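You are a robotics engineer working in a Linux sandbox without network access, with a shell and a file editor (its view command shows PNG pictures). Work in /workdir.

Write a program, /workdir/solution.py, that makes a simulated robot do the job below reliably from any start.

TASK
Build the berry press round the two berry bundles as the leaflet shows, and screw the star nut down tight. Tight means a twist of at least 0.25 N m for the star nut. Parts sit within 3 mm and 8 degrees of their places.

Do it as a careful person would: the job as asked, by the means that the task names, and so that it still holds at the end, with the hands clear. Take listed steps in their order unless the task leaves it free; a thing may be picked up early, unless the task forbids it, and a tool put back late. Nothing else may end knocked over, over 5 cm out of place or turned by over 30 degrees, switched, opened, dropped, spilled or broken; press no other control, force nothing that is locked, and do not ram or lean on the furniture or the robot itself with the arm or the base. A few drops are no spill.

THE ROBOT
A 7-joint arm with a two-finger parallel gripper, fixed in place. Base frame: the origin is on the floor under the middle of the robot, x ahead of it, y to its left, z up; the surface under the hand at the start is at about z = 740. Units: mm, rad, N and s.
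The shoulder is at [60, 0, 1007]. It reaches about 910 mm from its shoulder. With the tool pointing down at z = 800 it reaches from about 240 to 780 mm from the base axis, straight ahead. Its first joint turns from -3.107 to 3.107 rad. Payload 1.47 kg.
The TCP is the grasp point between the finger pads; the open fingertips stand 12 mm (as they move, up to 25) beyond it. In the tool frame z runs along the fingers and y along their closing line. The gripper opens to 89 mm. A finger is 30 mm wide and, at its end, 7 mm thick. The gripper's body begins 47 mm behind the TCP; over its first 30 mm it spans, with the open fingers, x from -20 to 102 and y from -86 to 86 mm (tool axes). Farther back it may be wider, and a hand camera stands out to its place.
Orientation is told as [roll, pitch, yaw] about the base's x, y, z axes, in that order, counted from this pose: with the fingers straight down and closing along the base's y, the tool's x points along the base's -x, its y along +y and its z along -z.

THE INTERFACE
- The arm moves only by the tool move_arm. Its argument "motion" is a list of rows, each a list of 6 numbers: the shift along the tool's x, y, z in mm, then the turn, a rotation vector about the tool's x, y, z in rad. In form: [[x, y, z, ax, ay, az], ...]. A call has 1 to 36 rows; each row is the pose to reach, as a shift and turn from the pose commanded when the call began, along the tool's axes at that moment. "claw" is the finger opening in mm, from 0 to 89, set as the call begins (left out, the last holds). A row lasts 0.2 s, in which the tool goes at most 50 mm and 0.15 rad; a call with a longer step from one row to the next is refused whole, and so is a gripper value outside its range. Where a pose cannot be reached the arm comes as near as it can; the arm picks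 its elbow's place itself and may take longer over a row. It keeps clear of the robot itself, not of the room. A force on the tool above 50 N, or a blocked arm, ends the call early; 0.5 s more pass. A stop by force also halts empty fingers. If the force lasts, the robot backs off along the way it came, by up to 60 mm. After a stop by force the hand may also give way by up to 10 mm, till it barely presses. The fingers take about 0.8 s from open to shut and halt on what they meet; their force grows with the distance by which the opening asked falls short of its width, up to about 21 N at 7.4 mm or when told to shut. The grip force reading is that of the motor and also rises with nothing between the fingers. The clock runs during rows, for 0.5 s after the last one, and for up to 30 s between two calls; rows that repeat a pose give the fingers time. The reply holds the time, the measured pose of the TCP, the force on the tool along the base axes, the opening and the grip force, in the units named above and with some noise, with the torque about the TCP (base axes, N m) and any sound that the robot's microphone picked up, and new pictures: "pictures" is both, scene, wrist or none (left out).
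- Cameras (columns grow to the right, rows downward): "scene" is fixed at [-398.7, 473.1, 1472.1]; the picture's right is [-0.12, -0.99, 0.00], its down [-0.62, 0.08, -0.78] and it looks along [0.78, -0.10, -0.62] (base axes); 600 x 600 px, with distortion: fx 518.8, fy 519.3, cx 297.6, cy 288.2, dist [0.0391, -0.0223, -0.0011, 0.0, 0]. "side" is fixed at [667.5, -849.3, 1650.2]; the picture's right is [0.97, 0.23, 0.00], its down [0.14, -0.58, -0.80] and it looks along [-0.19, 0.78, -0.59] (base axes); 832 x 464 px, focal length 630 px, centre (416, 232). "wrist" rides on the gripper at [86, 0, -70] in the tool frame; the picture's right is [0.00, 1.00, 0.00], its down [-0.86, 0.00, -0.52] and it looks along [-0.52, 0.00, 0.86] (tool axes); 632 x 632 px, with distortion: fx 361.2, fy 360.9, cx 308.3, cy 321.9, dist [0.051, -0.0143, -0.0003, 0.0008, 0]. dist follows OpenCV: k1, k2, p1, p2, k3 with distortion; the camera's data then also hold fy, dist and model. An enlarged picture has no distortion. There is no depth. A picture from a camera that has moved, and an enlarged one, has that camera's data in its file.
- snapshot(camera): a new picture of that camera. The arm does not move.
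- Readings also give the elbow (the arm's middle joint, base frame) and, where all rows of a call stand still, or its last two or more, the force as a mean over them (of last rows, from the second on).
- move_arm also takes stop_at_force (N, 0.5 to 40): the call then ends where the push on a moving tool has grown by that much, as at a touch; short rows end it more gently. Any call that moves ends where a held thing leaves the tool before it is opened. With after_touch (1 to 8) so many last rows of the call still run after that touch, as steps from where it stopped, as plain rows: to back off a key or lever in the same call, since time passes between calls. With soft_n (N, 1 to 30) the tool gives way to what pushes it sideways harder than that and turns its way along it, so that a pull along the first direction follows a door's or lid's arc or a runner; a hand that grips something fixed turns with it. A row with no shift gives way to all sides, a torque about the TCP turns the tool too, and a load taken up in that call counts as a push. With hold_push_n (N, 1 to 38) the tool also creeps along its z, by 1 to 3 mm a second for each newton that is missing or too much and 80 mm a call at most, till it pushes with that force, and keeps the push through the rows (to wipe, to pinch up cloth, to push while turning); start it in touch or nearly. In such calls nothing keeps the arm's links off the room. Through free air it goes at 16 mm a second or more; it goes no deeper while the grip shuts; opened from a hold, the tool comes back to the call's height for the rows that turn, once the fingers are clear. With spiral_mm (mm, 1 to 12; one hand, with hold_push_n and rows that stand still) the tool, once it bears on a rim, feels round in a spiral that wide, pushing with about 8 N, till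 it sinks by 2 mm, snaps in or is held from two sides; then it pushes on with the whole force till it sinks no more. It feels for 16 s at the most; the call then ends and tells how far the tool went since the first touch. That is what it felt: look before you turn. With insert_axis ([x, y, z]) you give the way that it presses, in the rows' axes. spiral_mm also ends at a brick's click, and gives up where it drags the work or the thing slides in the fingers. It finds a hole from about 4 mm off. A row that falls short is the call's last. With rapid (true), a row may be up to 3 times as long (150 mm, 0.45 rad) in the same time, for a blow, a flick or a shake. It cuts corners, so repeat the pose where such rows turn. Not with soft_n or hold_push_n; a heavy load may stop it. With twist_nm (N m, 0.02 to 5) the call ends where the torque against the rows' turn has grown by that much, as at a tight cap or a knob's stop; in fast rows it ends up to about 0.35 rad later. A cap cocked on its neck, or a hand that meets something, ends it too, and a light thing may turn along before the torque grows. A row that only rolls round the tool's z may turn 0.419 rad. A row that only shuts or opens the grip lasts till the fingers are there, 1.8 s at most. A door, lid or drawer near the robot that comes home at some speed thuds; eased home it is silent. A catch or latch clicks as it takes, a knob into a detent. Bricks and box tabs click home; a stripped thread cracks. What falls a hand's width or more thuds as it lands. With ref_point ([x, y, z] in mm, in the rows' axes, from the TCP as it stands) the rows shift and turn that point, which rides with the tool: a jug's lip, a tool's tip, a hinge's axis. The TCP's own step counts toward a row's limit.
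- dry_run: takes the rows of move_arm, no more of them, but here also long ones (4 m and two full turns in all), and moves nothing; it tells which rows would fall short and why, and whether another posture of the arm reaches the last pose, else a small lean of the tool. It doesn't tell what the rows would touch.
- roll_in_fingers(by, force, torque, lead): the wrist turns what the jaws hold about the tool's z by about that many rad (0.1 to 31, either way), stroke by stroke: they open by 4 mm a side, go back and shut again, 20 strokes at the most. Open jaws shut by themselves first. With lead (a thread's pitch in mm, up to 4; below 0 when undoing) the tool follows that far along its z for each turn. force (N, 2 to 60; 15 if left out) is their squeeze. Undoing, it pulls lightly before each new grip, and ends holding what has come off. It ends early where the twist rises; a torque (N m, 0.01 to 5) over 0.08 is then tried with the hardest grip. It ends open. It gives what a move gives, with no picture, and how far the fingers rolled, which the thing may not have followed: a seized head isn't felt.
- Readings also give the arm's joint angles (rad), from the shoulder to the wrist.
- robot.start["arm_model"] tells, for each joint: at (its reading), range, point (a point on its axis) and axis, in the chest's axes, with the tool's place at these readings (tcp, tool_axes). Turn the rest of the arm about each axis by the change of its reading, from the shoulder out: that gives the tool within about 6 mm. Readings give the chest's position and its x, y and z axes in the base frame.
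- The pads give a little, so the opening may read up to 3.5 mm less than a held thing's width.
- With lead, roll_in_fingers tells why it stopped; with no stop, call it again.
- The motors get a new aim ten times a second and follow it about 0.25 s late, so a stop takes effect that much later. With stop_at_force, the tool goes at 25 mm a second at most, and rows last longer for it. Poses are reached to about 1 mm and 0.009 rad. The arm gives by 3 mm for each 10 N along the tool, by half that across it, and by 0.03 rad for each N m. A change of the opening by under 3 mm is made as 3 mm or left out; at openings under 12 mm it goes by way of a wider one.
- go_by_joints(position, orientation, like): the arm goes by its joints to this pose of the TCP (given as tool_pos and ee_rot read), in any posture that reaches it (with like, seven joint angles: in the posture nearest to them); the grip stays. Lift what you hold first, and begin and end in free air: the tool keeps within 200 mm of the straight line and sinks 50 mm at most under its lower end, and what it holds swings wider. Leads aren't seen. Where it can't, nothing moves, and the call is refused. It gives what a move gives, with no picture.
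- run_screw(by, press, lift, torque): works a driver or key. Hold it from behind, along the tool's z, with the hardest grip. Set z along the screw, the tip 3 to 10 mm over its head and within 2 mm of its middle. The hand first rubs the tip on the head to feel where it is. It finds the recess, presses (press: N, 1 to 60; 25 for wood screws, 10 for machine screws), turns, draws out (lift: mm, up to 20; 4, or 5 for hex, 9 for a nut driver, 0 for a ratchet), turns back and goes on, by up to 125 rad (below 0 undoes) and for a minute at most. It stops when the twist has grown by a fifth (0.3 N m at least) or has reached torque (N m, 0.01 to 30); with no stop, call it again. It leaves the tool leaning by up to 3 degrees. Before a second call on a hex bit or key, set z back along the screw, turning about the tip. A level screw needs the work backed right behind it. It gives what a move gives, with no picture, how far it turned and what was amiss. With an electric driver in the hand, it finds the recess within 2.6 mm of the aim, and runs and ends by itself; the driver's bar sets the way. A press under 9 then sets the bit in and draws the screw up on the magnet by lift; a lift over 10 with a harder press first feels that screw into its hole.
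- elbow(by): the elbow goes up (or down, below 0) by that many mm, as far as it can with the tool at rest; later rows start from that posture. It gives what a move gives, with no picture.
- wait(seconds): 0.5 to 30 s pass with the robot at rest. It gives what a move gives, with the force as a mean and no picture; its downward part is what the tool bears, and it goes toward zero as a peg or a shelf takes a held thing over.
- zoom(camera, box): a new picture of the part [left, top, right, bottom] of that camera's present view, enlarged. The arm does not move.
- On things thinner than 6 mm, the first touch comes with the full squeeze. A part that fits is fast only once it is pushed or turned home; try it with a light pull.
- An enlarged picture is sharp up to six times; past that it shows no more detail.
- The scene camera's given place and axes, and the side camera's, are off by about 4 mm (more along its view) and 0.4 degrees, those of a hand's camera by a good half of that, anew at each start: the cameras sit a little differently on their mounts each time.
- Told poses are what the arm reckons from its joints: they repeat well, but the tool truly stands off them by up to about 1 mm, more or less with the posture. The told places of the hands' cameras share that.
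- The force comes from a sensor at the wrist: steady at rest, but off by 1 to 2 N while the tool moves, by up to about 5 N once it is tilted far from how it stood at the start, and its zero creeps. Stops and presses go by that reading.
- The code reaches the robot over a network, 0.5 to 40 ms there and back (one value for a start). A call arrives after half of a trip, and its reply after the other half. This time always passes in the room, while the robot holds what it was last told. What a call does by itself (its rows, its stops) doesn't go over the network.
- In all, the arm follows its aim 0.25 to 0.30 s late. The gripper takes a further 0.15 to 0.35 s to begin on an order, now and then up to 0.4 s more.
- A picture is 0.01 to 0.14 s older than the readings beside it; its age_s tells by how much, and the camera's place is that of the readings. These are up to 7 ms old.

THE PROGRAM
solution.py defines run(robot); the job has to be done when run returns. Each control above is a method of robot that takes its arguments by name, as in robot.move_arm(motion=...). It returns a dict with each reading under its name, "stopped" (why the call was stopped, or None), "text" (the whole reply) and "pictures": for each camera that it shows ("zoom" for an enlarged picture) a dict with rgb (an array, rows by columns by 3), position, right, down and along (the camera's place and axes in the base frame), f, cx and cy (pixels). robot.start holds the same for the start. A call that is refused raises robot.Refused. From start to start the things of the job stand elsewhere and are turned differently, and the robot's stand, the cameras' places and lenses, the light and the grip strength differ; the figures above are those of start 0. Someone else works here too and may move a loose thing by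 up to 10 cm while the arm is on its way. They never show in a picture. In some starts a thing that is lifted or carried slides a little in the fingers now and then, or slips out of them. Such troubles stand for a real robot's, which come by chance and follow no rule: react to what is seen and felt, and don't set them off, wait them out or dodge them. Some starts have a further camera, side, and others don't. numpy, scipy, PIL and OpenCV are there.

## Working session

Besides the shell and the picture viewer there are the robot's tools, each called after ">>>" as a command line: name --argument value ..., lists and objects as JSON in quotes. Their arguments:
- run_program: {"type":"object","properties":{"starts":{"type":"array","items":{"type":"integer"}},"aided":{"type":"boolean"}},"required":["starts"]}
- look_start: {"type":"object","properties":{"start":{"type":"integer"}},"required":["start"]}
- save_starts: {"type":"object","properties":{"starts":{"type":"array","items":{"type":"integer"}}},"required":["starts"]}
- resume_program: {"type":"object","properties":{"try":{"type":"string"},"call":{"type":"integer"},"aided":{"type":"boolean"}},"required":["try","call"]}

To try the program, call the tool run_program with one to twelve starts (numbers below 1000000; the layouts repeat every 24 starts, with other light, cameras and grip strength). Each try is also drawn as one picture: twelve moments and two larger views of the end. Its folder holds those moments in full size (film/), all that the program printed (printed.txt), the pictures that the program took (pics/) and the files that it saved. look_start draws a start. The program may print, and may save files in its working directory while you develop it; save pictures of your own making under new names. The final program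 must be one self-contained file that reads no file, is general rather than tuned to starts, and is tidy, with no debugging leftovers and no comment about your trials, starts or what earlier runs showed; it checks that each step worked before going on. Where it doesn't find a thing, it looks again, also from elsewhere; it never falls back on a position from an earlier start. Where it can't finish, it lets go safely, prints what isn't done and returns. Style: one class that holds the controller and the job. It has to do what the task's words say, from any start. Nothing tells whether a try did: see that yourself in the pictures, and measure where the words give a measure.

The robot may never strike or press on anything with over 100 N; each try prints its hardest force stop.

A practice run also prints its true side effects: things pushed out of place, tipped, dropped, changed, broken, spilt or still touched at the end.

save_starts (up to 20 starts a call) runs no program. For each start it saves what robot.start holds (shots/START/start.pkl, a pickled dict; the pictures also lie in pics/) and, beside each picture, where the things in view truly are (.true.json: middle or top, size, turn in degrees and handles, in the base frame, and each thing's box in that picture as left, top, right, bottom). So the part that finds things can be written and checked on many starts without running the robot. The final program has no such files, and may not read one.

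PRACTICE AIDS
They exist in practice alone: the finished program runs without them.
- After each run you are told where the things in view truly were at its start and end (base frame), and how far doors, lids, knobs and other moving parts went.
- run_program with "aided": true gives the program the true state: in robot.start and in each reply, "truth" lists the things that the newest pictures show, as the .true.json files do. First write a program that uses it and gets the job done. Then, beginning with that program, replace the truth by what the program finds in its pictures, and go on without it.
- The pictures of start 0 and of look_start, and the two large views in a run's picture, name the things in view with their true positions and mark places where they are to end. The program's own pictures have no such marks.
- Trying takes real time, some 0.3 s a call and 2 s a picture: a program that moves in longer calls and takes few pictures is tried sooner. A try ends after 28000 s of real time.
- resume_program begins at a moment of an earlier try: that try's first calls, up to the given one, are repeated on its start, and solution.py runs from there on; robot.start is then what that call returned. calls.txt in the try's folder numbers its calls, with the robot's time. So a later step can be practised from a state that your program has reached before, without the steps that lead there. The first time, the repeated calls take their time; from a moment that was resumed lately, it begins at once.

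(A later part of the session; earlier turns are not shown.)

```bash
cd /workdir; cat src/a_geo.py src/b_vis.py
```

```text
"""Builds the berry press in the leaflet's order and screws the star nut tight.

The hand camera finds the parts by colour and outline and measures them by fitting their shapes to the
edges in its pictures. Grips and routes are chosen by checking a model of the hand against those shapes.
Units are mm, rad and N. A pose is a 4 x 4 matrix; a part's origin is the middle of its underside.
"""
from itertools import islice, product
from types import SimpleNamespace as Record

import cv2
import numpy as np
from numpy.linalg import inv, norm
from scipy.optimize import least_squares
from scipy.spatial import cKDTree
from scipy.spatial.transform import Rotation

UP = np.array([0.0, 0.0, 1.0])
FINGERS_DOWN = np.diag([-1.0, 1.0, -1.0, 1.0])


# ---------------------------------------------------------------- poses

def twist(vector):
    """The pose made of a shift and a rotation vector."""
    pose = np.eye(4)
    pose[:3, :3] = Rotation.from_rotvec(vector[3:]).as_matrix()
    pose[:3, 3] = vector[:3]
    return pose


def untwist(pose):
    return np.r_[pose[:3, 3], Rotation.from_matrix(pose[:3, :3]).as_rotvec()]


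def at(x=0.0, y=0.0, z=0.0, yaw=0.0):
    return twist([x, y, z, 0, 0, yaw])


def pitched(angle):
    return twist([0, 0, 0, 0, angle, 0])


def rolled(angle):
    return twist([0, 0, 0, angle, 0, 0])


def shifted(pose, by):
    return at(*by) @ pose


def apply(pose, points):
    return np.asarray(points, float) @ pose[:3, :3].T + pose[:3, 3]


def yaw_of(pose):
    return np.arctan2(pose[1, 0], pose[0, 0])


def wrapped(angle):
    return (angle + np.pi) % (2 * np.pi) - np.pi


def unit(vectors):
    return vectors / (norm(vectors, axis=-1, keepdims=True) + 1e-12)


# ---------------------------------------------------------------- shapes

def lathe(profile, sides=40, centre=(0, 0)):
    """Rings of a body of revolution; the profile (radius, height) runs up its outside."""
    angles = np.arange(sides) * 2 * np.pi / sides
    return np.array([np.c_[centre[0] + r * np.cos(angles), centre[1] + r * np.sin(angles), np.full(sides, z)]
                     for r, z in profile])


def prism(outline, profile, yaw=0.0):
    """Rings of a closed prism over a counter-clockwise outline; the profile holds (inset, height)."""
    outline = np.array(outline, float)
    inward = unit(np.roll(outline, -1, 0) - outline) @ [[0, 1], [-1, 0]]
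    mitre = inward + np.roll(inward, 1, 0)
    mitre /= (mitre * inward).sum(1)[:, None]
    rings = [np.c_[outline + inset * mitre, np.full(len(outline), z)] for inset, z in profile]
    caps = [np.tile(ring.mean(0), (len(outline), 1)) for ring in (rings[0], rings[-1])]
    return apply(at(yaw=yaw), [caps[0], *rings, caps[1]])


def rectangle(x0, x1, y0, y1):
    return [(x0, y0), (x1, y0), (x1, y1), (x0, y1)]


def mirrored(half):
    """A counter-clockwise outline from its half at positive y."""
    return half + [(x, -y) for x, y in half[::-1]]


def box(x0, x1, y0, y1, z0, z1, yaw=0.0):
    return prism(rectangle(x0, x1, y0, y1), [(0, z0), (0, z1)], yaw)


def rounded_box(length, width, height, x=0.0):
    """A box that stands on the origin, or at x, with its edges rounded by 2 mm."""
    arc = [(2 * np.cos(a) - 2, 2 * np.sin(a) - 2) for a in np.linspace(0, np.pi / 2, 5)]
    outline = mirrored([(x + length / 2 + c, width / 2 + s) for c, s in arc]
                       + [(x - length / 2 - s, width / 2 + c) for c, s in arc])
    half = [(-0.97 * s, -c) for c, s in arc]
    return prism(outline, half + [(inset, height - z) for inset, z in half[::-1]])


def solid(*bodies, smooth=False):
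    """A mesh: faces as three corners and a normal, edges as two ends and the normals on either side."""
    faces, edges = [], []
    for a in bodies:
        b = np.roll(a, -1, 1)
        normal = unit(np.cross(b[1:] - a[:-1], a[1:] - b[:-1]))
        faces += [np.stack([a[:-1], b[:-1], b[1:], normal], 2), np.stack([a[:-1], b[1:], a[1:], normal], 2)]
        edges += [np.stack([a[1:-1], b[1:-1], normal[:-1], normal[1:]], 2),
                  np.stack([a[:-1], a[1:], normal, np.roll(normal, 1, 1)], 2)]
    faces, edges = (np.concatenate([block.reshape(-1, 4, 3) for block in blocks]) for blocks in (faces, edges))
    area = norm(np.cross(faces[:, 1] - faces[:, 0], faces[:, 2] - faces[:, 0]), axis=1)
    edges = edges[norm(edges[:, 1] - edges[:, 0], axis=1) > 0.2]
    creases = ((edges[:, 2] * edges[:, 3]).sum(1) < 0.86) & (not smooth)
    return Record(faces=faces[area > 1e-6], edges=edges, creases=creases)


def moved(mesh, pose):
    faces, edges = mesh.faces @ pose[:3, :3].T, mesh.edges @ pose[:3, :3].T
    faces[:, :3] += pose[:3, 3]
    edges[:, :2] += pose[:3, 3]
    return Record(faces=faces, edges=edges, creases=mesh.creases)


def surface_points(mesh, gap):
    """Points on the mesh, about a gap apart, its corners among them."""
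    points = [mesh.faces[:, :3].reshape(-1, 3)]
    for a, b, c, _ in mesh.faces:
        count = int(max(norm(b - a), norm(c - a), norm(c - b)) / gap) + 1
        u, v = np.nonzero(np.add.outer(np.arange(count + 1), np.arange(count + 1)) <= count)
        points.append(a + (np.outer(u, b - a) + np.outer(v, c - a)) / count)
    points = np.concatenate(points)
    return points[np.unique(np.round(points / gap), axis=0, return_index=True)[1]]


def base_mesh():
    def decagon(profile):
        return lathe([(apothem / np.cos(np.pi / 10), z) for apothem, z in profile], 10)

    tray = lathe([(87, 17), (87, 33.5), (84, 33.5), (84, 22), (0, 22)], 48)
    outer = decagon([(64, 22), (64, 40), (60, 40), (58.5, 37), (58.5, 22)])
    inner = decagon([(45.5, 22), (45.5, 37), (44, 40), (42, 40), (40.5, 37), (40.5, 22)])
    wedges = [prism(mirrored([(59.8, 4.25), (47.4, 0.2)]), [(-1.5, 22), (-1.5, 37), (0, 40)], k * np.pi / 5)
              for k in range(10)]
    rib = prism(rectangle(-46, 46, -6.5, 6.5), [(0, 22), (0, 31.5), (3.5, 34.5)])
    spindle = lathe([(6, 22), (6, 166), (4, 168), (0, 168)], 24)
    feet = [box(70, 104, -13, 13, 0, 4, k * 2 * np.pi / 3) for k in range(3)]
    spout = prism(mirrored([(107, 9), (86, 15)]), [(0, 18), (0, 24)], np.pi)
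    return solid(tray, outer, inner, rib, spindle, spout, *wedges, *feet)


def hoop_mesh(profile):
    return solid(lathe(profile, 56), rounded_box(22, 16, 14, 73), rounded_box(22, 16, 14, -73))


def nut_mesh():
    lobes = [lathe([(0, 0), (4.3, 0), (5.5, 1.2), (5.5, 15.8), (4.3, 17), (0, 17)], 12, 18.4 * at(yaw=k * np.pi / 3)[:2, 0])
             for k in range(6)]
    return solid(lathe([(6.3, 0), (18, 0), (18, 18), (17, 19), (6.3, 19), (6.3, 0)], 30), *lobes)


def bundle_mesh():
    outline = np.array(mirrored([(14.1, 4.7), (12.8, 11.6), (9.7, 19.8), (2, 27.1), (-7.7, 27.5), (-13.2, 23.7), (-14.4, 8.7)]))

    def ring(scale, z):
        return np.c_[(outline - [1.5, 0]) * scale + [1.5, 0], np.full(len(outline), z)]

    half = [(0, 0), (0.81, 0), (1, 5.3), (1, 18.8), (0.93, 24), (1, 29.2)]
    body = np.array([ring(scale, z) for scale, z in half + [(scale, 72 - z) for scale, z in half[::-1]]])
    ties = [prism(ring(0.955, 0)[:, :2], [(-np.sin(a), z - np.cos(a)) for a in np.linspace(0, np.pi, 5)]) for z in (24, 48)]
    return solid(body, *ties, smooth=True)


MESHES = {
    'base': base_mesh(),
    'leaflet': solid(apply(rolled(np.pi / 2), prism([(0, 0), (145, 0), (145, 263)], [(0, -209), (0, 209)]))),
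    'rack': solid(box(-105, 105, -24, 24, 0, 26)),
    'bundle': bundle_mesh(),
    'stave': solid(prism(rectangle(-6, 6, -12, 12), [(2.5, 0), (0, 4), (0, 96), (2.5, 100)])),
    'black hoop': hoop_mesh([(60.5, 0), (63.5, 0), (63.5, 14), (60.5, 14), (60.5, 0)]),
    'top hoop': hoop_mesh([(60.5, 0), (63.5, 0), (63.5, 16), (62.5, 17), (50, 17), (50, 14), (60.5, 14), (60.5, 0)]),
    'plate': solid(lathe([(6.7, 0), (43.5, 0), (43.5, 13.2), (42.7, 14), (17, 14), (17, 39.2), (16.2, 40), (6.7, 40),
                          (6.7, 0)])),
    'block': solid(rounded_box(70, 28, 22), lathe([(6.52, 22), (6.52, 22.02), (6.5, 22.02)], 20)),
    'nut': nut_mesh(),
}


def finger_tip(opening):
    """How far the finger tips stand beyond the TCP."""
    return np.sqrt(55 ** 2 - (opening / 2 - 9) ** 2) - 29.9


def hand_boxes(opening):
    """The hand as boxes (x0, x1, y0, y1, z0, z1) in the tool frame; the two finger pads come first."""
    half, tip = opening / 2, finger_tip(opening)
    finger = [(16, 0, 7, 40, 0), (9, 7, 13, 46, 8), (14, -4, 10, 62, 40), (7, 13, 20, 70, 40), (7, 20, 27, 75, 46),
              (7, 27, 37, 85, 53), (7, 37, 47, 95, 58)]
    boxes = [(-x, x, *sorted((side * (half + y0), side * (half + y1))), tip - back, tip - front)
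             for x, y0, y1, back, front in finger for side in (1, -1)]
    return np.array(boxes + [(-20, 28, -51, 51, -80, -47), (-39, 37, -51, 51, -150, -80), (-56, -32, -17, 17, -119, -82),
                             (76, 108, -14, 14, -100, -64), (35, 80, -14, 14, -128, -92), (-48, 48, -48, 48, -300, -150)])


# ---------------------------------------------------------------- pictures

def project(view, points):
    local = apply(inv(view.camera), points)
    return view.focal * local[..., :2] / np.maximum(local[..., 2:], 1.0) + view.centre


def on_level(view, pixels, z):
    """Where the rays through these pixels meet the level z."""
    flat = (np.asarray(pixels, float) - view.centre) / view.focal
    rays = np.concatenate([flat, np.ones_like(flat[..., :1])], -1) @ view.camera[:3, :3].T
    return view.camera[:3, 3] + rays * (z - view.camera[2, 3]) / np.minimum(rays[..., 2:], -1e-3)


def sampled(image, pixels, border=cv2.BORDER_CONSTANT):
    pixels = pixels.astype(np.float32)
    return cv2.remap(image, pixels[..., 0], pixels[..., 1], cv2.INTER_LINEAR, borderMode=border)


def facing(faces, eye):
    return faces[((eye - faces[:, 0]) * faces[:, 3]).sum(1) > 0]


def filled(triangles, shape):
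    mask = np.zeros(shape, np.uint8)
    for triangle in np.round(np.clip(triangles, -2e4, 2e4) * 8).astype(np.int32):
        cv2.fillConvexPoly(mask, triangle, 1, cv2.LINE_8, 3)
    return mask


def silhouette(view, faces):
    faces = facing(faces, view.camera[:3, 3])[:, :3]
    ahead = (apply(inv(view.camera), faces)[..., 2] > 1).all(1)
    return filled(project(view, faces[ahead]), view.tone.shape[:2])


def hidden(eye, points, faces):
    """Which of the points lie behind a face."""
    faces = facing(faces, eye)
    a, b, c = (faces[:, k] - eye for k in range(3))
    rays = points - eye
    face, point = np.nonzero((np.cross(a, b) @ rays.T < 0) & (np.cross(b, c) @ rays.T < 0) & (np.cross(c, a) @ rays.T < 0))
    share = (a[face] * faces[face, 3]).sum(1) / (rays[point] * faces[face, 3]).sum(1)
    result = np.zeros(len(points), bool)
    result[point[(1 - share) * norm(rays[point], axis=1) > 0.4]] = True
    return result


def visible_edges(mesh, eye, blockers, gap=2.0):
    """Points on the outline and the creases that the eye sees, with their directions."""
    a, b, left, right = (mesh.edges[:, k] for k in range(4))
    sees_left, sees_right = ((eye - a) * left).sum(1) > 0, ((eye - a) * right).sum(1) > 0
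    shown = np.nonzero((sees_left != sees_right) | (sees_left & mesh.creases))[0]
    counts = np.maximum(1, np.round(norm(b - a, axis=1)[shown] / gap)).astype(int)
    edge = np.repeat(shown, counts)
    share = (np.arange(len(edge)) - np.repeat(np.cumsum(counts) - counts, counts) + 0.5) / np.repeat(counts, counts)
    points = a[edge] + (b - a)[edge] * share[:, None]
    free = ~hidden(eye, points, np.concatenate([mesh.faces, blockers]))
    return points[free], unit(b - a)[edge][free]


def match_edges(view, mesh, blockers, reach):
    """Pairs the mesh's edges with the picture's: points, directions across, gaps, weights and tolerances."""
    eye = view.camera[:3, 3]
    points, along = visible_edges(mesh, eye, blockers)
    pixels = project(view, points)
    inside = ((pixels > 4) & (pixels < np.array(view.tone.shape[1::-1]) - 5)).all(1)
    points, along, pixels = points[inside], along[inside], pixels[inside]
    if not len(points):
        return points, along, np.zeros(0), np.zeros(0), np.zeros(0)
    across = unit(np.cross(along, points - eye))
    tangent = unit(project(view, points + 0.1 * along) - pixels)
    normal = tangent @ [[0, 1], [-1, 0]]
    scale = ((project(view, points + 0.1 * across) - pixels) * normal).sum(1) / 0.1
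    width = np.maximum(reach * np.abs(scale), 1.0)[:, None]
    span = int(3 * np.median(width)) + 4
    steps = np.arange(-span, span + 1)
    line = pixels[:, None] + steps[None, :, None] * normal[:, None]
    tone = sum(sampled(view.tone, line + side * tangent[:, None], cv2.BORDER_REPLICATE) for side in (-2, 0, 2)) / 3
    slope = norm(tone[:, 2:] - tone[:, :-2], axis=2) / 2
    crest = (slope[:, 1:-1] >= slope[:, :-2]) & (slope[:, 1:-1] > slope[:, 2:])
    merit = crest * np.minimum(slope[:, 1:-1], 0.15) ** 0.7 * np.exp(-0.5 * (steps[2:-2] / width) ** 2)
    row, best = np.arange(len(points)), merit.argmax(1)
    before, peak, after = (slope[row, best + k] for k in range(3))
    offset = steps[2:-2][best] + np.clip(0.5 * (before - after) / np.minimum(before - 2 * peak + after, -1e-9), -0.5, 0.5)
    weight = np.clip((peak - 0.008) / 0.03, 0, 1) * (merit[row, best] > 0)
    return points, across, offset / scale, weight, np.maximum(0.5, 1.2 / np.abs(scale))


def fit(views, mesh, pose, spread, blockers, frame=None, reaches=(2, 1.2, 0.7, 0.4, 0.3)):
    """Moves a mesh onto the edges in the views, within a spread of shifts and turns in the given frame."""
    frame = pose if frame is None else frame
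    spread = np.array(spread, float) + 1e-7
    state = np.zeros(6)
    for reach in reaches:
        pivot = frame @ twist(state * spread)
        shape = moved(mesh, pivot @ inv(frame) @ pose)
        found = [match_edges(view, shape, np.concatenate([view.hand, blockers]), reach) for view in views]
        points, across, gaps, weights, limits = (np.concatenate(items) for items in zip(*found))
        rows = np.c_[across @ frame[:3, :3], np.cross(points - pivot[:3, 3], across) @ frame[:3, :3]] * spread
        change = np.zeros(6)
        for _ in range(8):
            trust = 4 * weights / (1 + ((rows @ change - gaps) / (reach * limits)) ** 2)
            change = np.linalg.solve((rows.T * trust) @ rows + np.eye(6), (rows.T * trust) @ gaps - state)
        state += change
    hits = np.split(weights * (np.abs(rows @ change - gaps) < limits), np.cumsum([len(item[0]) for item in found])[:-1])
    shares = [share.sum() / (len(share) + 5) for share in hits]
    return Record(pose=frame @ twist(state * spread) @ inv(frame) @ pose, quality=np.mean(shares), latest=shares[-1])


def align(view, mesh, poses, blockers, shifts):
    """Of these poses, each tried at these shifts, the one whose edges lie best on the picture's."""
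    slope = np.abs(cv2.Sobel(view.tone, -1, 1, 0)) + np.abs(cv2.Sobel(view.tone, -1, 0, 1))
    slope = cv2.GaussianBlur(np.minimum(norm(slope, axis=2) / 8, 0.05), (0, 0), 1.5)
    points, _ = visible_edges(moved(mesh, poses[0]), view.camera[:3, 3], np.concatenate([view.hand, blockers]))
    points = apply(inv(poses[0]), points[::len(points) // 400 + 1])
    if not len(points):
        return poses[0]
    merit = np.array([sampled(slope, project(view, apply(pose, points) + shifts[:, None])).mean(1) for pose in poses])
    best, shift = np.unravel_index(merit.argmax(), merit.shape)
    return shifted(poses[best], shifts[shift])


def lattice(axes, *spans, step=0.8):
    """Shifts along the given axes (columns), up to a span to either side."""
    return np.array(list(product(*(np.arange(-span, span + 0.01, step) for span in spans)))) @ axes.T


# Shades of each colour from lit to dark, as log red/green, log blue/green and log green over the table's.
SHADES = {
    'table': [(0, 0, 0.2), (0, 0, -0.35)],
    'paper': [(-0.025, 0.095, 0.35), (-0.02, 0.09, -0.2)],
    'purple': [(0.40, 0.37, -0.4), (0.50, 0.30, -1.2), (0.40, 0.20, -1.5), (0.22, 0.14, -0.8)],
    'brown': [(0.12, 0.09, -0.35), (0.22, -0.02, -0.5), (0.31, -0.12, -0.9), (0.37, -0.20, -1.3), (0.24, -0.12, -1.4)],
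    'tan': [(0.15, -0.14, 0.05), (0.17, -0.17, -0.4), (0.23, -0.30, -0.85)],
    'red': [(0.12, 0.18, -0.2), (0.40, 0.16, -0.6), (0.70, 0.11, -1.05), (1.0, 0.03, -1.5), (1.5, -0.05, -2.5)],
    'black': [(0, 0.12, -0.9), (0.01, 0.02, -0.75), (0.03, -0.02, -1.8)],
    'grey': [(-0.095, 0.19, 0.3), (-0.09, 0.17, -0.2), (-0.035, 0.05, -0.6)],
}


def tint_of(rgb):
    red, green, blue = cv2.split(np.log(cv2.GaussianBlur(rgb.astype(np.float32), (0, 0), 1.0) + 6))
    return np.dstack([red - green, blue - green, green])


def likeness(tint, colours):
    """From -1 to 1: how much more the tints look like one of these colours than like any other."""
    scale = np.array([0.035, 0.035, 0.25], np.float32)
    own, other = np.full(tint.shape[:-1], 99.0, np.float32), np.full(tint.shape[:-1], 5.0, np.float32)
    for colour, shades in SHADES.items():
        shades = np.array(shades, np.float32) / scale
        nearest = own if colour in colours else other
        for first, run in zip(shades, np.diff(shades, axis=0)):
            offset = tint / scale - first
            offset -= np.clip(offset @ run / (run @ run), 0, 1)[..., None] * run
            np.minimum(nearest, norm(offset, axis=-1) + (0 if colour in (*colours, 'table') else 1.5), out=nearest)
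    return np.clip((other - own) / 1.5, -1, 1)


def level_grid(centre, half, step):
    """A square of points on the level of its centre; columns run along x and rows along y."""
    line = np.arange(-round(half / step), round(half / step) + 1) * step
    x, y = np.meshgrid(line, line)
    return np.dstack([x, y, 0 * x]) + centre


def evidence(view, grid, colours):
    """The likeness on a grid; zero where the view has nothing to tell."""
    pixels = project(view, grid)
    return likeness(sampled(view.tint, pixels), colours) * sampled(view.open, pixels)


def outline_search(views, mesh, colours, poses, radius, step):
    """Slides the outlines of a mesh over the views; the poses share one place. Gives score and best pose."""
    corners = [apply(pose, mesh.faces[:, :3]) for pose in poses]
    centre = (corners[0].min((0, 1)) + corners[0].max((0, 1))) / 2
    reach = round(radius / step)
    scores = np.zeros((len(poses), 2 * reach + 1, 2 * reach + 1), np.float32)
    rim = np.ones((2 * round(4 / step) + 1,) * 2, np.uint8)
    for view in views:
        eye = view.camera[:3, 3]
        cast = [(eye + (c - eye) * (eye[2] - centre[2]) / np.maximum(eye[2] - c[..., 2:], 20) - centre)[..., :2] / step
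                for c in corners]
        half = min(int(np.abs(cast).max()) + len(rim), 250)
        seen = evidence(view, level_grid(centre, (half + reach) * step, step), colours)
        if not seen.any():
            continue
        for score, triangles in zip(scores, cast):
            inside = filled(triangles + half, (2 * half + 1,) * 2)
            around = cv2.dilate(inside, rim) - inside
            score += cv2.matchTemplate(seen, inside / np.float32(inside.sum() + 1), cv2.TM_CCORR)
            score -= cv2.matchTemplate(np.maximum(seen, 0), around / np.float32(around.sum() + 1), cv2.TM_CCORR)
    best, row, column = np.unravel_index(scores.argmax(), scores.shape)
    return scores.max(), shifted(poses[best], [(column - reach) * step, (row - reach) * step, 0])


def tumble_search(views, votes, points, spot):
    """Poses, in any attitude above a spot, at which the points fall on high votes in all the views; the best first."""
    random = np.random.default_rng(0)
    centre = (points.min(0) + points.max(0)) / 2
    points = random.choice(points, 120) - centre

    def scores(turns, places):
        placed = points @ turns.as_matrix().transpose(0, 2, 1) + places[:, None]
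        seen = np.array([sampled(vote, project(view, placed)) for view, vote in zip(views, votes)])
        return (seen.min(0) + seen.mean(0)).mean(1) - np.maximum(spot[2] - placed[..., 2].min(1), 0) / 10

    turns = Rotation.from_quat(random.normal(size=(8000, 4)))
    places = spot + random.uniform([-50, -50, 5], [50, 50, 80], (8000, 3))
    best = np.argsort(-scores(turns, places))[:50]
    for size in 12 * 0.75 ** np.arange(10):
        steps = random.normal(0, size, (5000, 6)) * (np.arange(5000) % 100 > 0)[:, None]
        turns = Rotation.from_rotvec(steps[:, 3:] / 35) * turns[np.repeat(best, 100)]
        places = places[np.repeat(best, 100)] + steps[:, :3]
        score = scores(turns, places)
        best = score.reshape(50, 100).argmax(1) + 100 * np.arange(50)
    return [twist(np.r_[places[k], turns[k].as_rotvec()]) @ at(*-centre) for k in best[np.argsort(-score[best])]]
```

```bash
cd /workdir; sed -n 1,420p src/c_job.py
```

```text
# ---------------------------------------------------------------- the parts and their places

TABLE_Z = 740.0
REACH = 910.0
FLOOR = 22.0
SPINDLE_TOP = 168.0
THREAD_PITCH = 2.0
TIGHT = 0.25
PLAY = 10.0
LEVERS = np.array([700, 700, 500, 600, 300, 300, 300])
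LEANS = [0, 10, -10, 16, -16, 22, -22, 30, -30, 38, -38, 46, -46, 55, -55]
POINTS = {kind: surface_points(mesh, 12 if kind == 'leaflet' else 3) for kind, mesh in MESHES.items()}
RACK_SLOTS = [at(44 * k, 0, 8) for k in range(-2, 3)]
NO_FACES = np.zeros((0, 4, 3))
QUARTER = np.pi / 2
UPRIGHT, OVERTURNED = at(), rolled(np.pi)


def evenly(count):
    return [at(yaw=k * 2 * np.pi / count) for k in range(count)]


def grips(anchors, width, depths, leans=LEANS, offsets=(0,), cost=0.0):
    """Tool poses in a part's frame: closing along an anchor's y, the finger tips a depth beyond it."""
    return [Record(tool=anchor @ FINGERS_DOWN @ pitched(np.radians(lean)) @ at(offset, 0, depth - finger_tip(width)),
                   width=width, cost=cost + abs(lean) / 20 + (max(depths) - depth) / 6 + abs(offset) / 8)
            for anchor, depth, lean, offset in product(anchors, depths, leans, offsets)]


def side_grips(anchors, width, side):
    """Slanting grips that stop short of a side, so that a part lying on that side can be stood up."""
    return [Record(tool=anchor @ at(sign * (side - 2.5)) @ FINGERS_DOWN @ pitched(-sign * np.radians(lean))
                   @ at(sign * 16, 0, -finger_tip(width)), width=width, cost=3 + abs(lean - 45) / 20)
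            for anchor, sign, lean in product(anchors, (1, -1), (35, 45, 55, 65))]


def bar_grips(anchors, width, thickness, depths, offsets=(0,)):
    """Grips on a bar's top end, across its width (along y) and across its thickness (along x)."""
    result = []
    for yaw, across, other in ((0, width, thickness), (np.pi / 2, thickness, width)):
        tops = [anchor @ at(yaw=yaw) for anchor in anchors]
        result += grips(tops, across, depths, offsets=offsets)
        result += side_grips([top @ at(z=-depth) for top in tops for depth in depths[::2]], across, other / 2)
    return result


def waist_grips(waist, width, thickness, cost=5):
    """Grips across a bar that lies on one of its long sides, at a point on its axis."""
    result = []
    for turn, height, across in zip(evenly(4), (thickness, width) * 2, (width, thickness) * 2):
        anchor = waist @ turn @ pitched(QUARTER) @ at(z=height / 2)
        for lean in (0, 16, 30):
            depth = min(height - 2.5 - 16 * np.sin(np.radians(lean)), 0.5 * height + 6)
            depths = [depth, 8] if depth > 12 and height < 25 else [depth]
            result += grips([anchor @ half for half in evenly(2)], across, depths, {lean, -lean}, cost=cost)
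    return result


def level_grips(bundle_pose):
    """Grips, level with the table, on a bundle that lies on its side, however it has rolled."""
    yaw = np.arctan2(bundle_pose[2, 1], bundle_pose[2, 0])
    if abs(bundle_pose[2, 2]) > 0.5 or abs(np.sin(yaw)) > 0.6:
        return []
    outline = apply(at(yaw=-yaw), POINTS['bundle'])[:, :2]
    waist, (thickness, width) = at(0, 0, 36, yaw) @ at(*(outline.min(0) + outline.max(0)) / 2), np.ptp(outline, axis=0)
    ends = [waist @ flip @ at(z=10) @ half for flip in (UPRIGHT, OVERTURNED) for half in evenly(2)]
    sides = [waist @ pitched(QUARTER) @ at(0, 0, thickness / 2, QUARTER) @ half for half in evenly(2)]
    return (side_grips(ends, width, thickness / 2) + waist_grips(waist, width, thickness)
            + grips(sides, 72, (20, 14, 8), cost=6))


def tumbled_nut_grips():
    """Grips on a nut that stands on two lobes, and slanting ones that stand it so or lay it flat."""
    rim = at(z=9.5) @ rolled(-QUARTER) @ at(yaw=QUARTER)
    return (side_grips([rim @ at(z=4.5) @ half for half in evenly(2)], 47.8, 9.5)
            + grips([rim @ at(z=21.5) @ half for half in evenly(2)], 47.8, [27], LEANS[:7], (0, 7, -7), cost=3)
            + grips([rim @ at(0, 0, 21.5, QUARTER) @ half for half in evenly(2)], 19, (18, 12), cost=3)
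            + grips([OVERTURNED], 43, (15, 11), LEANS[:9], cost=3))


def lug_grips():
    """Grips on a hoop's lugs; the more of the lug they cover, the less the hoop droops."""
    lugs = [at(80, 0, 14) @ turn for turn in evenly(2)]
    return grips(lugs, 16, [12.3], [0]) + grips(lugs, 16, [11.3], [4, -4], cost=1.5) + grips(lugs, 16, [10], [8, -8], cost=3)


def wall_grips(edge, inner, depths):
    """Grips across a hoop's wall, where the inner pad bears with its two edges; each lean has its depth."""
    inner = np.sqrt(inner ** 2 - 15 ** 2)
    walls = [edge @ at(yaw=np.radians(angle)) @ at(0, (63.5 + inner) / 2) @ turn
             for angle in range(-48, 49, 16) for turn in evenly(2)]
    return [grip for lean, depth in depths.items() for grip in grips(walls, 63.5 - inner, [depth], {lean, -lean})]


def block_grips():
    """Grips on the block from above, and slanting ones from end to end that turn it off its side."""
    slanting = [grip for side in (1, -1) for grip in grips([at(0, 14 * side, 22, QUARTER)], 70, [11], [45 * side], cost=2)]
    return bar_grips([at(z=22)], 28, 70, (17, 13, 9)) + slanting


# For each kind, in the leaflet's order:
#   colours  what it is found by
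#   turns    the turns about its axis that leave it the same; flips: whether it is the same upside down
#   places   where it belongs, in the base's frame
#   looks    the heights above its place at which it is measured and lined up
#   drops    how far it may be left to sink by itself
#   grips    the grips that put it in; spare: those that serve only to take it to a freer spot
#   lies     the ways in which it can be put on the table; the top hoop, put on its edge, tips over upright
KINDS = {
    'bundle': Record(
        colours=['purple'], turns=evenly(1), flips=True,
        places=[at(yaw=side * QUARTER) @ at(23.5, 0, FLOOR) for side in (1, -1)], looks=(155, 30), drops=(0.5,),
        grips=bar_grips([at(z=72) @ turn for turn in evenly(2)], 56, 28.6, (26, 20)) + waist_grips(at(z=36), 56, 28.6),
        spare=[], lies=[UPRIGHT, pitched(QUARTER), pitched(-QUARTER)]),
    'stave': Record(
        colours=['brown'], turns=evenly(2), flips=True,
        places=[turn @ at(yaw=np.pi / 10) @ at(52, 0, FLOOR) for turn in evenly(10)], looks=(110, 26), drops=(0.5, 4, 7),
        grips=bar_grips([at(z=100)], 24, 12, (22, 18, 14), (0, 3, -3)) + waist_grips(at(z=50), 24, 12),
        spare=waist_grips(at(z=75), 24, 12, 6) + waist_grips(at(z=100), 24, 12, 7),
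        lies=[UPRIGHT, pitched(QUARTER), rolled(QUARTER)]),
    'black hoop': Record(
        colours=['black'], turns=evenly(2), flips=True,
        places=[at(0, 0, 40, QUARTER)], looks=(145, 90), drops=(0.5,),
        grips=lug_grips(), spare=wall_grips(at(z=14), 60.5, {0: 11, 16: 7, 30: 3.5, 42: 1}), lies=[UPRIGHT]),
    'top hoop': Record(
        colours=['grey'], turns=evenly(2), flips=False,
        places=[at(0, 0, FLOOR + 86, QUARTER)], looks=(77, 22), drops=(8.1,),
        grips=wall_grips(at(z=17), 50, {0: 10}),
        spare=wall_grips(at(z=17), 50, {16: 10.5, 30: 7, 42: 4.5}) + wall_grips(OVERTURNED, 60.5, {0: 11, 30: 3.5, 52: -1}),
        lies=[UPRIGHT, OVERTURNED, pitched(1.3), pitched(-1.3)]),
    'plate': Record(
        colours=['tan'], turns=evenly(12), flips=False,
        places=[at(z=FLOOR + 72)], looks=(84,), drops=(0.5,),
        grips=grips([at(z=40)], 34, (20, 15)), spare=[], lies=[UPRIGHT, OVERTURNED]),
    'block': Record(
        colours=['brown'], turns=evenly(2), flips=True,
        places=[at(0, 0, FLOOR + 112, QUARTER)], looks=(44,), drops=(0.5,),
        grips=block_grips(),
        spare=waist_grips(at(z=11) @ pitched(QUARTER), 28, 22) + grips([at(35, 0, 11) @ pitched(QUARTER)], 28, [18], cost=4),
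        lies=[UPRIGHT, rolled(QUARTER), pitched(-QUARTER)]),
    'nut': Record(
        colours=['red'], turns=evenly(6), flips=False,
        places=[at(z=SPINDLE_TOP)], looks=(10,), drops=(0.0,),
        grips=grips([at(z=19)], 43, (15, 11, 7), [0]),
        spare=grips([at(z=19)], 43, (15, 11, 7), LEANS[1:]) + grips([at(0, 0, 19, np.pi / 6)], 47.8, (15, 11, 7), cost=1.5)
        + tumbled_nut_grips(), lies=[UPRIGHT, OVERTURNED, rolled(QUARTER)]),
}


def alike(kind):
    """The motions that leave a part of this kind looking the same."""
    flip = at(z=POINTS[kind][:, 2].max()) @ OVERTURNED
    return KINDS[kind].turns + [flip @ turn for turn in KINDS[kind].turns if KINDS[kind].flips]


def middle(kind, pose):
    return apply(pose, UP * POINTS[kind][:, 2].max() / 2)


def grounded(kind, pose):
    """The pose, raised as far as the part would reach into the table."""
    return shifted(pose, UP * max(0, TABLE_Z - apply(pose, POINTS[kind])[:, 2].min()))


def spun(mesh, pose, yaw):
    """A pose turned about the upright through the mesh's middle."""
    pivot = at(*apply(pose, UP * mesh.faces[:, :3, 2].max() / 2))
    return pivot @ at(yaw=yaw) @ inv(pivot) @ pose


def nearest_lies(kind, pose):
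    """The ways in which a part can be put on the table, the nearest to this pose first; its present way, if askew, last."""
    def nearness(lie):
        return max(lie[2, :3] @ (pose @ turn)[2, :3] for turn in alike(kind))

    lies = sorted(KINDS[kind].lies, key=nearness, reverse=True)
    return lies + ([pose] if 0.9 < nearness(lies[0]) < 0.999 else [])


def resting(kind, lie, spot):
    """The pose of a part that lies in this way on the table, its middle over a spot."""
    points = apply(lie, POINTS[kind])
    return shifted(lie, np.r_[spot[:2] - (points.min(0) + points.max(0))[:2] / 2, TABLE_Z - points[:, 2].min()])


def pose_of(way):
    """Where a way or a stop leaves its part."""
    return way.support.pose @ way.place if way.support else way.place


def points_of(thing):
    return apply(thing.pose, POINTS[thing.kind])


def faces_of(things):
    return np.concatenate([NO_FACES] + [moved(MESHES[thing.kind], thing.pose).faces for thing in things])


def box_gap(boxes, points):
    """The least distance between points and boxes, up to 20 mm."""
    low, high = boxes[:, 0::2], boxes[:, 1::2]
    points = points[((points > low.min(0) - 20) & (points < high.max(0) + 20)).all(1)][:, None]
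    return np.sqrt((np.maximum(0, np.maximum(low - points, points - high)) ** 2).sum(2).min(initial=400))


def box_corners(boxes):
    return np.concatenate([boxes[:, list(picks)] for picks in product((0, 1), (2, 3), (4, 5))])


class PressBuilder:
    """The controller of arm, hand and camera, and the job."""

    def __init__(self, robot):
        self.robot = robot
        self.note(robot.start)
        model = robot.start['arm_model']
        chest = np.array(robot.start['chest position'], float)
        self.joint_zero, self.joint_range = np.array(model['at']), np.array(model['range'])
        self.joint_points, self.joint_axes = model['point'] + chest, unit(np.array(model['axis'], float))
        self.model_tool = at(*(model['tcp'] + chest))
        self.model_tool[:3, :3] = Rotation.from_matrix(np.array(model['tool_axes']).T).as_matrix()
        self.shoulder = self.joint_points[0]
        self.mount = np.eye(4)
        self.table_tint = np.zeros(3, np.float32)
        self.table_outline = None
        self.lens = self.view_of(robot.start['pictures']['wrist'])
        self.camera_in_tool = inv(self.tool) @ self.lens.camera
        self.things = []
        self.base = None
        self.held = None
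        self.in_hand = np.eye(4)
        self.grip_width = 0.0

    # ------------------------------------------------------------ arm

    def note(self, reply):
        self.reading = reply
        self.opening = float(reply['opening'])
        self.tool = at(*reply['tool_pos'])
        self.tool[:3, :3] = Rotation.from_euler('xyz', reply['ee_rot']).as_matrix() @ FINGERS_DOWN[:3, :3]
        return not reply['stopped']

    def forward(self, joints):
        """The tool's pose at these joint angles, with the joints' axes and points."""
        pose, axes, points = np.eye(4), [], []
        turns = Rotation.from_rotvec(self.joint_axes * (joints - self.joint_zero)[:, None]).as_matrix()
        for turn, axis, point in zip(turns, self.joint_axes, self.joint_points):
            axes.append(pose[:3, :3] @ axis)
            points.append(pose[:3, :3] @ point + pose[:3, 3])
            pose[:3, 3] += pose[:3, :3] @ (point - turn @ point)
            pose[:3, :3] = pose[:3, :3] @ turn
        return pose @ self.model_tool, np.array(axes), np.array(points)

    def posture(self, tool):
        """Joint angles for a tool pose with the elbow up and every joint short of its stops, or None."""
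        wrist = apply(tool, [0, 0, -247]) - self.shoulder
        if norm(wrist) > 725:
            return None
        bearing = np.arctan2(wrist[1], wrist[0])
        joints = np.array([bearing, 0.3, 0, 1.6, 0, 1.3, wrapped(bearing - np.arctan2(-tool[0, 1], tool[1, 1]) + np.pi)])
        free = [0, 1, 3, 4, 5, 6]
        for _ in range(30):
            pose, axes, points = self.forward(joints)
            error = np.r_[(tool - pose)[:3, 3], 300 * Rotation.from_matrix(tool[:3, :3] @ pose[:3, :3].T).as_rotvec()]
            if np.abs(error).max() < 0.3:
                joints[6] = wrapped(joints[6])
                inside = (joints > self.joint_range[:, 0] + 0.12) & (joints < self.joint_range[:, 1] - 0.12)
                return joints if inside.all() and joints[3] < 2.72 and abs(joints[4]) < 1.9 else None
            jacobian = np.vstack([np.cross(axes, pose[:3, 3] - points).T, 300 * axes.T])[:, free]
            change = np.linalg.solve(jacobian.T @ jacobian + 100 * np.eye(6), jacobian.T @ error)
            joints[free] += change * min(1, 0.4 / np.abs(change).max())
        return None

    def reach(self, *tools):
        """The joint angles at the first of these poses, if the arm can go through them all in one posture."""
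        postures = []
        for tool in tools:
            postures.append(self.posture(tool))
            if postures[-1] is None or np.abs(postures[-1] - postures[0]).max() > 1.2:
                return None
        return postures[0]

    def move(self, goal, step=20.0, rest=0, **options):
        """Moves the tool straight to a pose, by a step a row; False if something stopped it."""
        while True:
            way = untwist(inv(self.tool) @ goal)
            count = int(max(norm(way[:3]) / step, norm(way[3:]) / 0.1)) + 1
            rows = [(way * k / count).tolist() for k in range(1, min(count, 36 - rest) + 1)]
            free = self.note(self.robot.move_arm(motion=rows + rows[-1:] * rest, **options))
            left = norm((goal - self.tool)[:3, 3])
            if not free or len(rows) == count or left > norm(way[:3]) - step:
                return free

    def set_fingers(self, opening):
        opening = float(min(opening, 89))
        for _ in range(2):
            if abs(opening - self.opening) < 2.5:
                return
            self.note(self.robot.move_arm(motion=[[0.0] * 6], claw=opening))
            if opening == 0:
                return

    def glide(self, joints):
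        """Leads the tool, row by row, along the way that it takes when the joints turn evenly to these angles."""
        start = np.array(self.reading['joint angles'])
        count = int(np.abs(joints - start) @ LEVERS / 30) + 1
        shares = (1 - np.cos(np.linspace(0, np.pi, int(1.6 * count) + 3)[1:])) / 2
        poses = [self.forward(start + (joints - start) * share)[0] for share in shares]
        for first in range(0, len(poses), 24):
            rows = [untwist(inv(self.tool) @ pose).tolist() for pose in poses[first:first + 24]]
            if not self.note(self.robot.move_arm(motion=rows)) or norm((poses[first + len(rows) - 1] - self.tool)[:3, 3]) > 12:
                return False
        return True

    def swing(self, joints):
        """Turns the joints evenly to these angles; a hoop, which is held far from its middle, is carried gently."""
        start = np.array(self.reading['joint angles'])
        path = np.array([self.forward(start + (joints - start) * share)[0][:3, 3] for share in np.linspace(0, 1, 9)])
        line = np.linspace(path[0], path[-1], 9)
        gently = self.held and 'hoop' in self.held.kind
        if gently or norm(path - line, axis=1).max() > 170 or path[:, 2].min() < line[:, 2].min() - 35:
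            return self.glide(joints)
        goal = self.forward(joints)[0]
        angles = Rotation.from_matrix((goal @ FINGERS_DOWN)[:3, :3]).as_euler('xyz')
        try:
            return self.note(self.robot.go_by_joints(position=goal[:3, 3].tolist(), orientation=angles.tolist(),
                                                     like=joints.tolist()))
        except self.robot.Refused:
            return self.glide(joints)

    def obstacles(self, without=None):
        return np.concatenate([np.zeros((0, 3))] + [points_of(thing) for thing in self.others(without)])

    def clearance(self, tool, boxes, points):
        return min(box_gap(boxes, apply(inv(tool), points)), apply(tool, box_corners(boxes))[:, 2].min() - TABLE_Z)

    def route(self, goal):
        """Poses by which the arm, turning its joints evenly, gets to the goal without touching anything."""
        points = self.obstacles(self.held)
        boxes, tree = hand_boxes(self.opening), cKDTree(points)

        def room(joints):
            tool, _, arm = self.forward(joints)
            gaps = [self.clearance(tool, boxes, points), norm(points[::8] - arm[5], axis=1).min(initial=999) - 65]
            if self.held:
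                load = apply(tool @ self.in_hand, POINTS[self.held.kind])
                gaps += [tree.query(load, distance_upper_bound=20)[0].min(), load[:, 2].min() - TABLE_Z]
            return min(gaps)

        def raised(tool, z):
            inward = unit((self.shoulder - tool[:3, 3]) * [1, 1, 0])
            for pull in (0, 25, 60, 110):
                pose = shifted(tool, UP * (z - tool[2, 3]) + pull * inward)
                if self.posture(pose) is not None:
                    return [pose]
            return []

        def clear(first, last):
            count = int(np.abs(last - first) @ LEVERS / 25) + 2
            ends = [(0.7 * room(end), self.forward(end)[0][:3, 3]) for end in (first, last)]
            for joints in np.linspace(first, last, count + 1)[1:-1]:
                spot = self.forward(joints)[0][:3, 3]
                if room(joints) < min(15, *(gap + 0.06 * norm(spot - end) for gap, end in ends)):
                    return False
            return True

        if self.posture(goal) is None:
            return None
        for z in (0, 900, 950, 1000, 1050, 1100, 1160):
            poses = [pose for end in (self.tool, goal) if z > end[2, 3] + 15 for pose in raised(end, z)] + [goal]
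            joints = [np.array(self.reading['joint angles'])] + [self.posture(pose) for pose in poses]
            if all(room(via) >= 15 for via in joints[1:-1]) and all(clear(*leg) for leg in zip(joints, joints[1:])):
                return poses
        return None

    def travel(self, goal):
        poses = self.route(goal)
        return poses is not None and all(self.swing(self.posture(pose)) for pose in poses)

    # ------------------------------------------------------------ camera

    def view_of(self, picture):
        camera = at(*picture['position'])
        camera[:3, :3] = Rotation.from_matrix(np.array([picture[k] for k in ('right', 'down', 'along')]).T).as_matrix()
        rgb = picture['rgb']
        return Record(camera=camera @ self.mount, focal=picture['f'], centre=np.array([picture['cx'], picture['cy']]),
                      tone=cv2.GaussianBlur(np.log(rgb.astype(np.float32) + 20), (0, 0), 0.8),
                      tint=tint_of(rgb) - self.table_tint, hand=NO_FACES, open=np.ones(rgb.shape[:2], np.float32))

    def look(self, points=None, margin=12):
        """A picture from the hand camera, once the arm has come to rest, enlarged round the given points."""
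        self.note(self.robot.wait(seconds=0.5))
        size = np.array(self.lens.tone.shape[1::-1])
        low, side = np.zeros(2), size.min()
        if points is not None:
            self.lens.camera = self.tool @ self.camera_in_tool @ self.mount
            pixels = np.clip(project(self.lens, points), 0, size)
            side = np.clip(np.ptp(pixels, axis=0).max() + 2 * margin, 140, side)
            low = np.clip((pixels.min(0) + pixels.max(0) - side) / 2, 0, size - side)
        reply = self.robot.zoom(camera='wrist', box=[int(v) for v in (*low, *(low + side))])
        view = self.view_of(reply['pictures']['zoom'])
        view.hand = moved(solid(*[box(*b) for b in hand_boxes(self.opening)[:15]]), self.tool).faces
        return view

    def look_from(self, eye, yaw, pitch, points=None):
        """Takes the camera to a place, the tool turned and tipped back as given, and looks; None if it cannot."""
        tool = at(*eye, yaw) @ pitched(pitch) @ FINGERS_DOWN @ at(*-self.camera_in_tool[:3, 3])
        return self.look(points) if self.travel(tool) else None

    def look_at(self, points, slant=0.2, distance=260, facing_away=(), margin=30):
        """A picture of these points from about this slant and distance, from none of the given sides; None if there is no way."""
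        tilt = np.arccos(self.camera_in_tool[2, 2])
        centre, obstacles = (points.min(0) + points.max(0)) / 2, self.obstacles()
        options = []
        for turn, lean, further in product(evenly(12), (slant, slant + 0.2, abs(slant - 0.2), slant + 0.4), (0, 70, 150)):
            tool = turn @ pitched(tilt - lean) @ FINGERS_DOWN
            tool = shifted(tool, centre - apply(tool @ self.camera_in_tool, [0, -0.12 * distance, distance + further]))
            joints = self.posture(tool)
```

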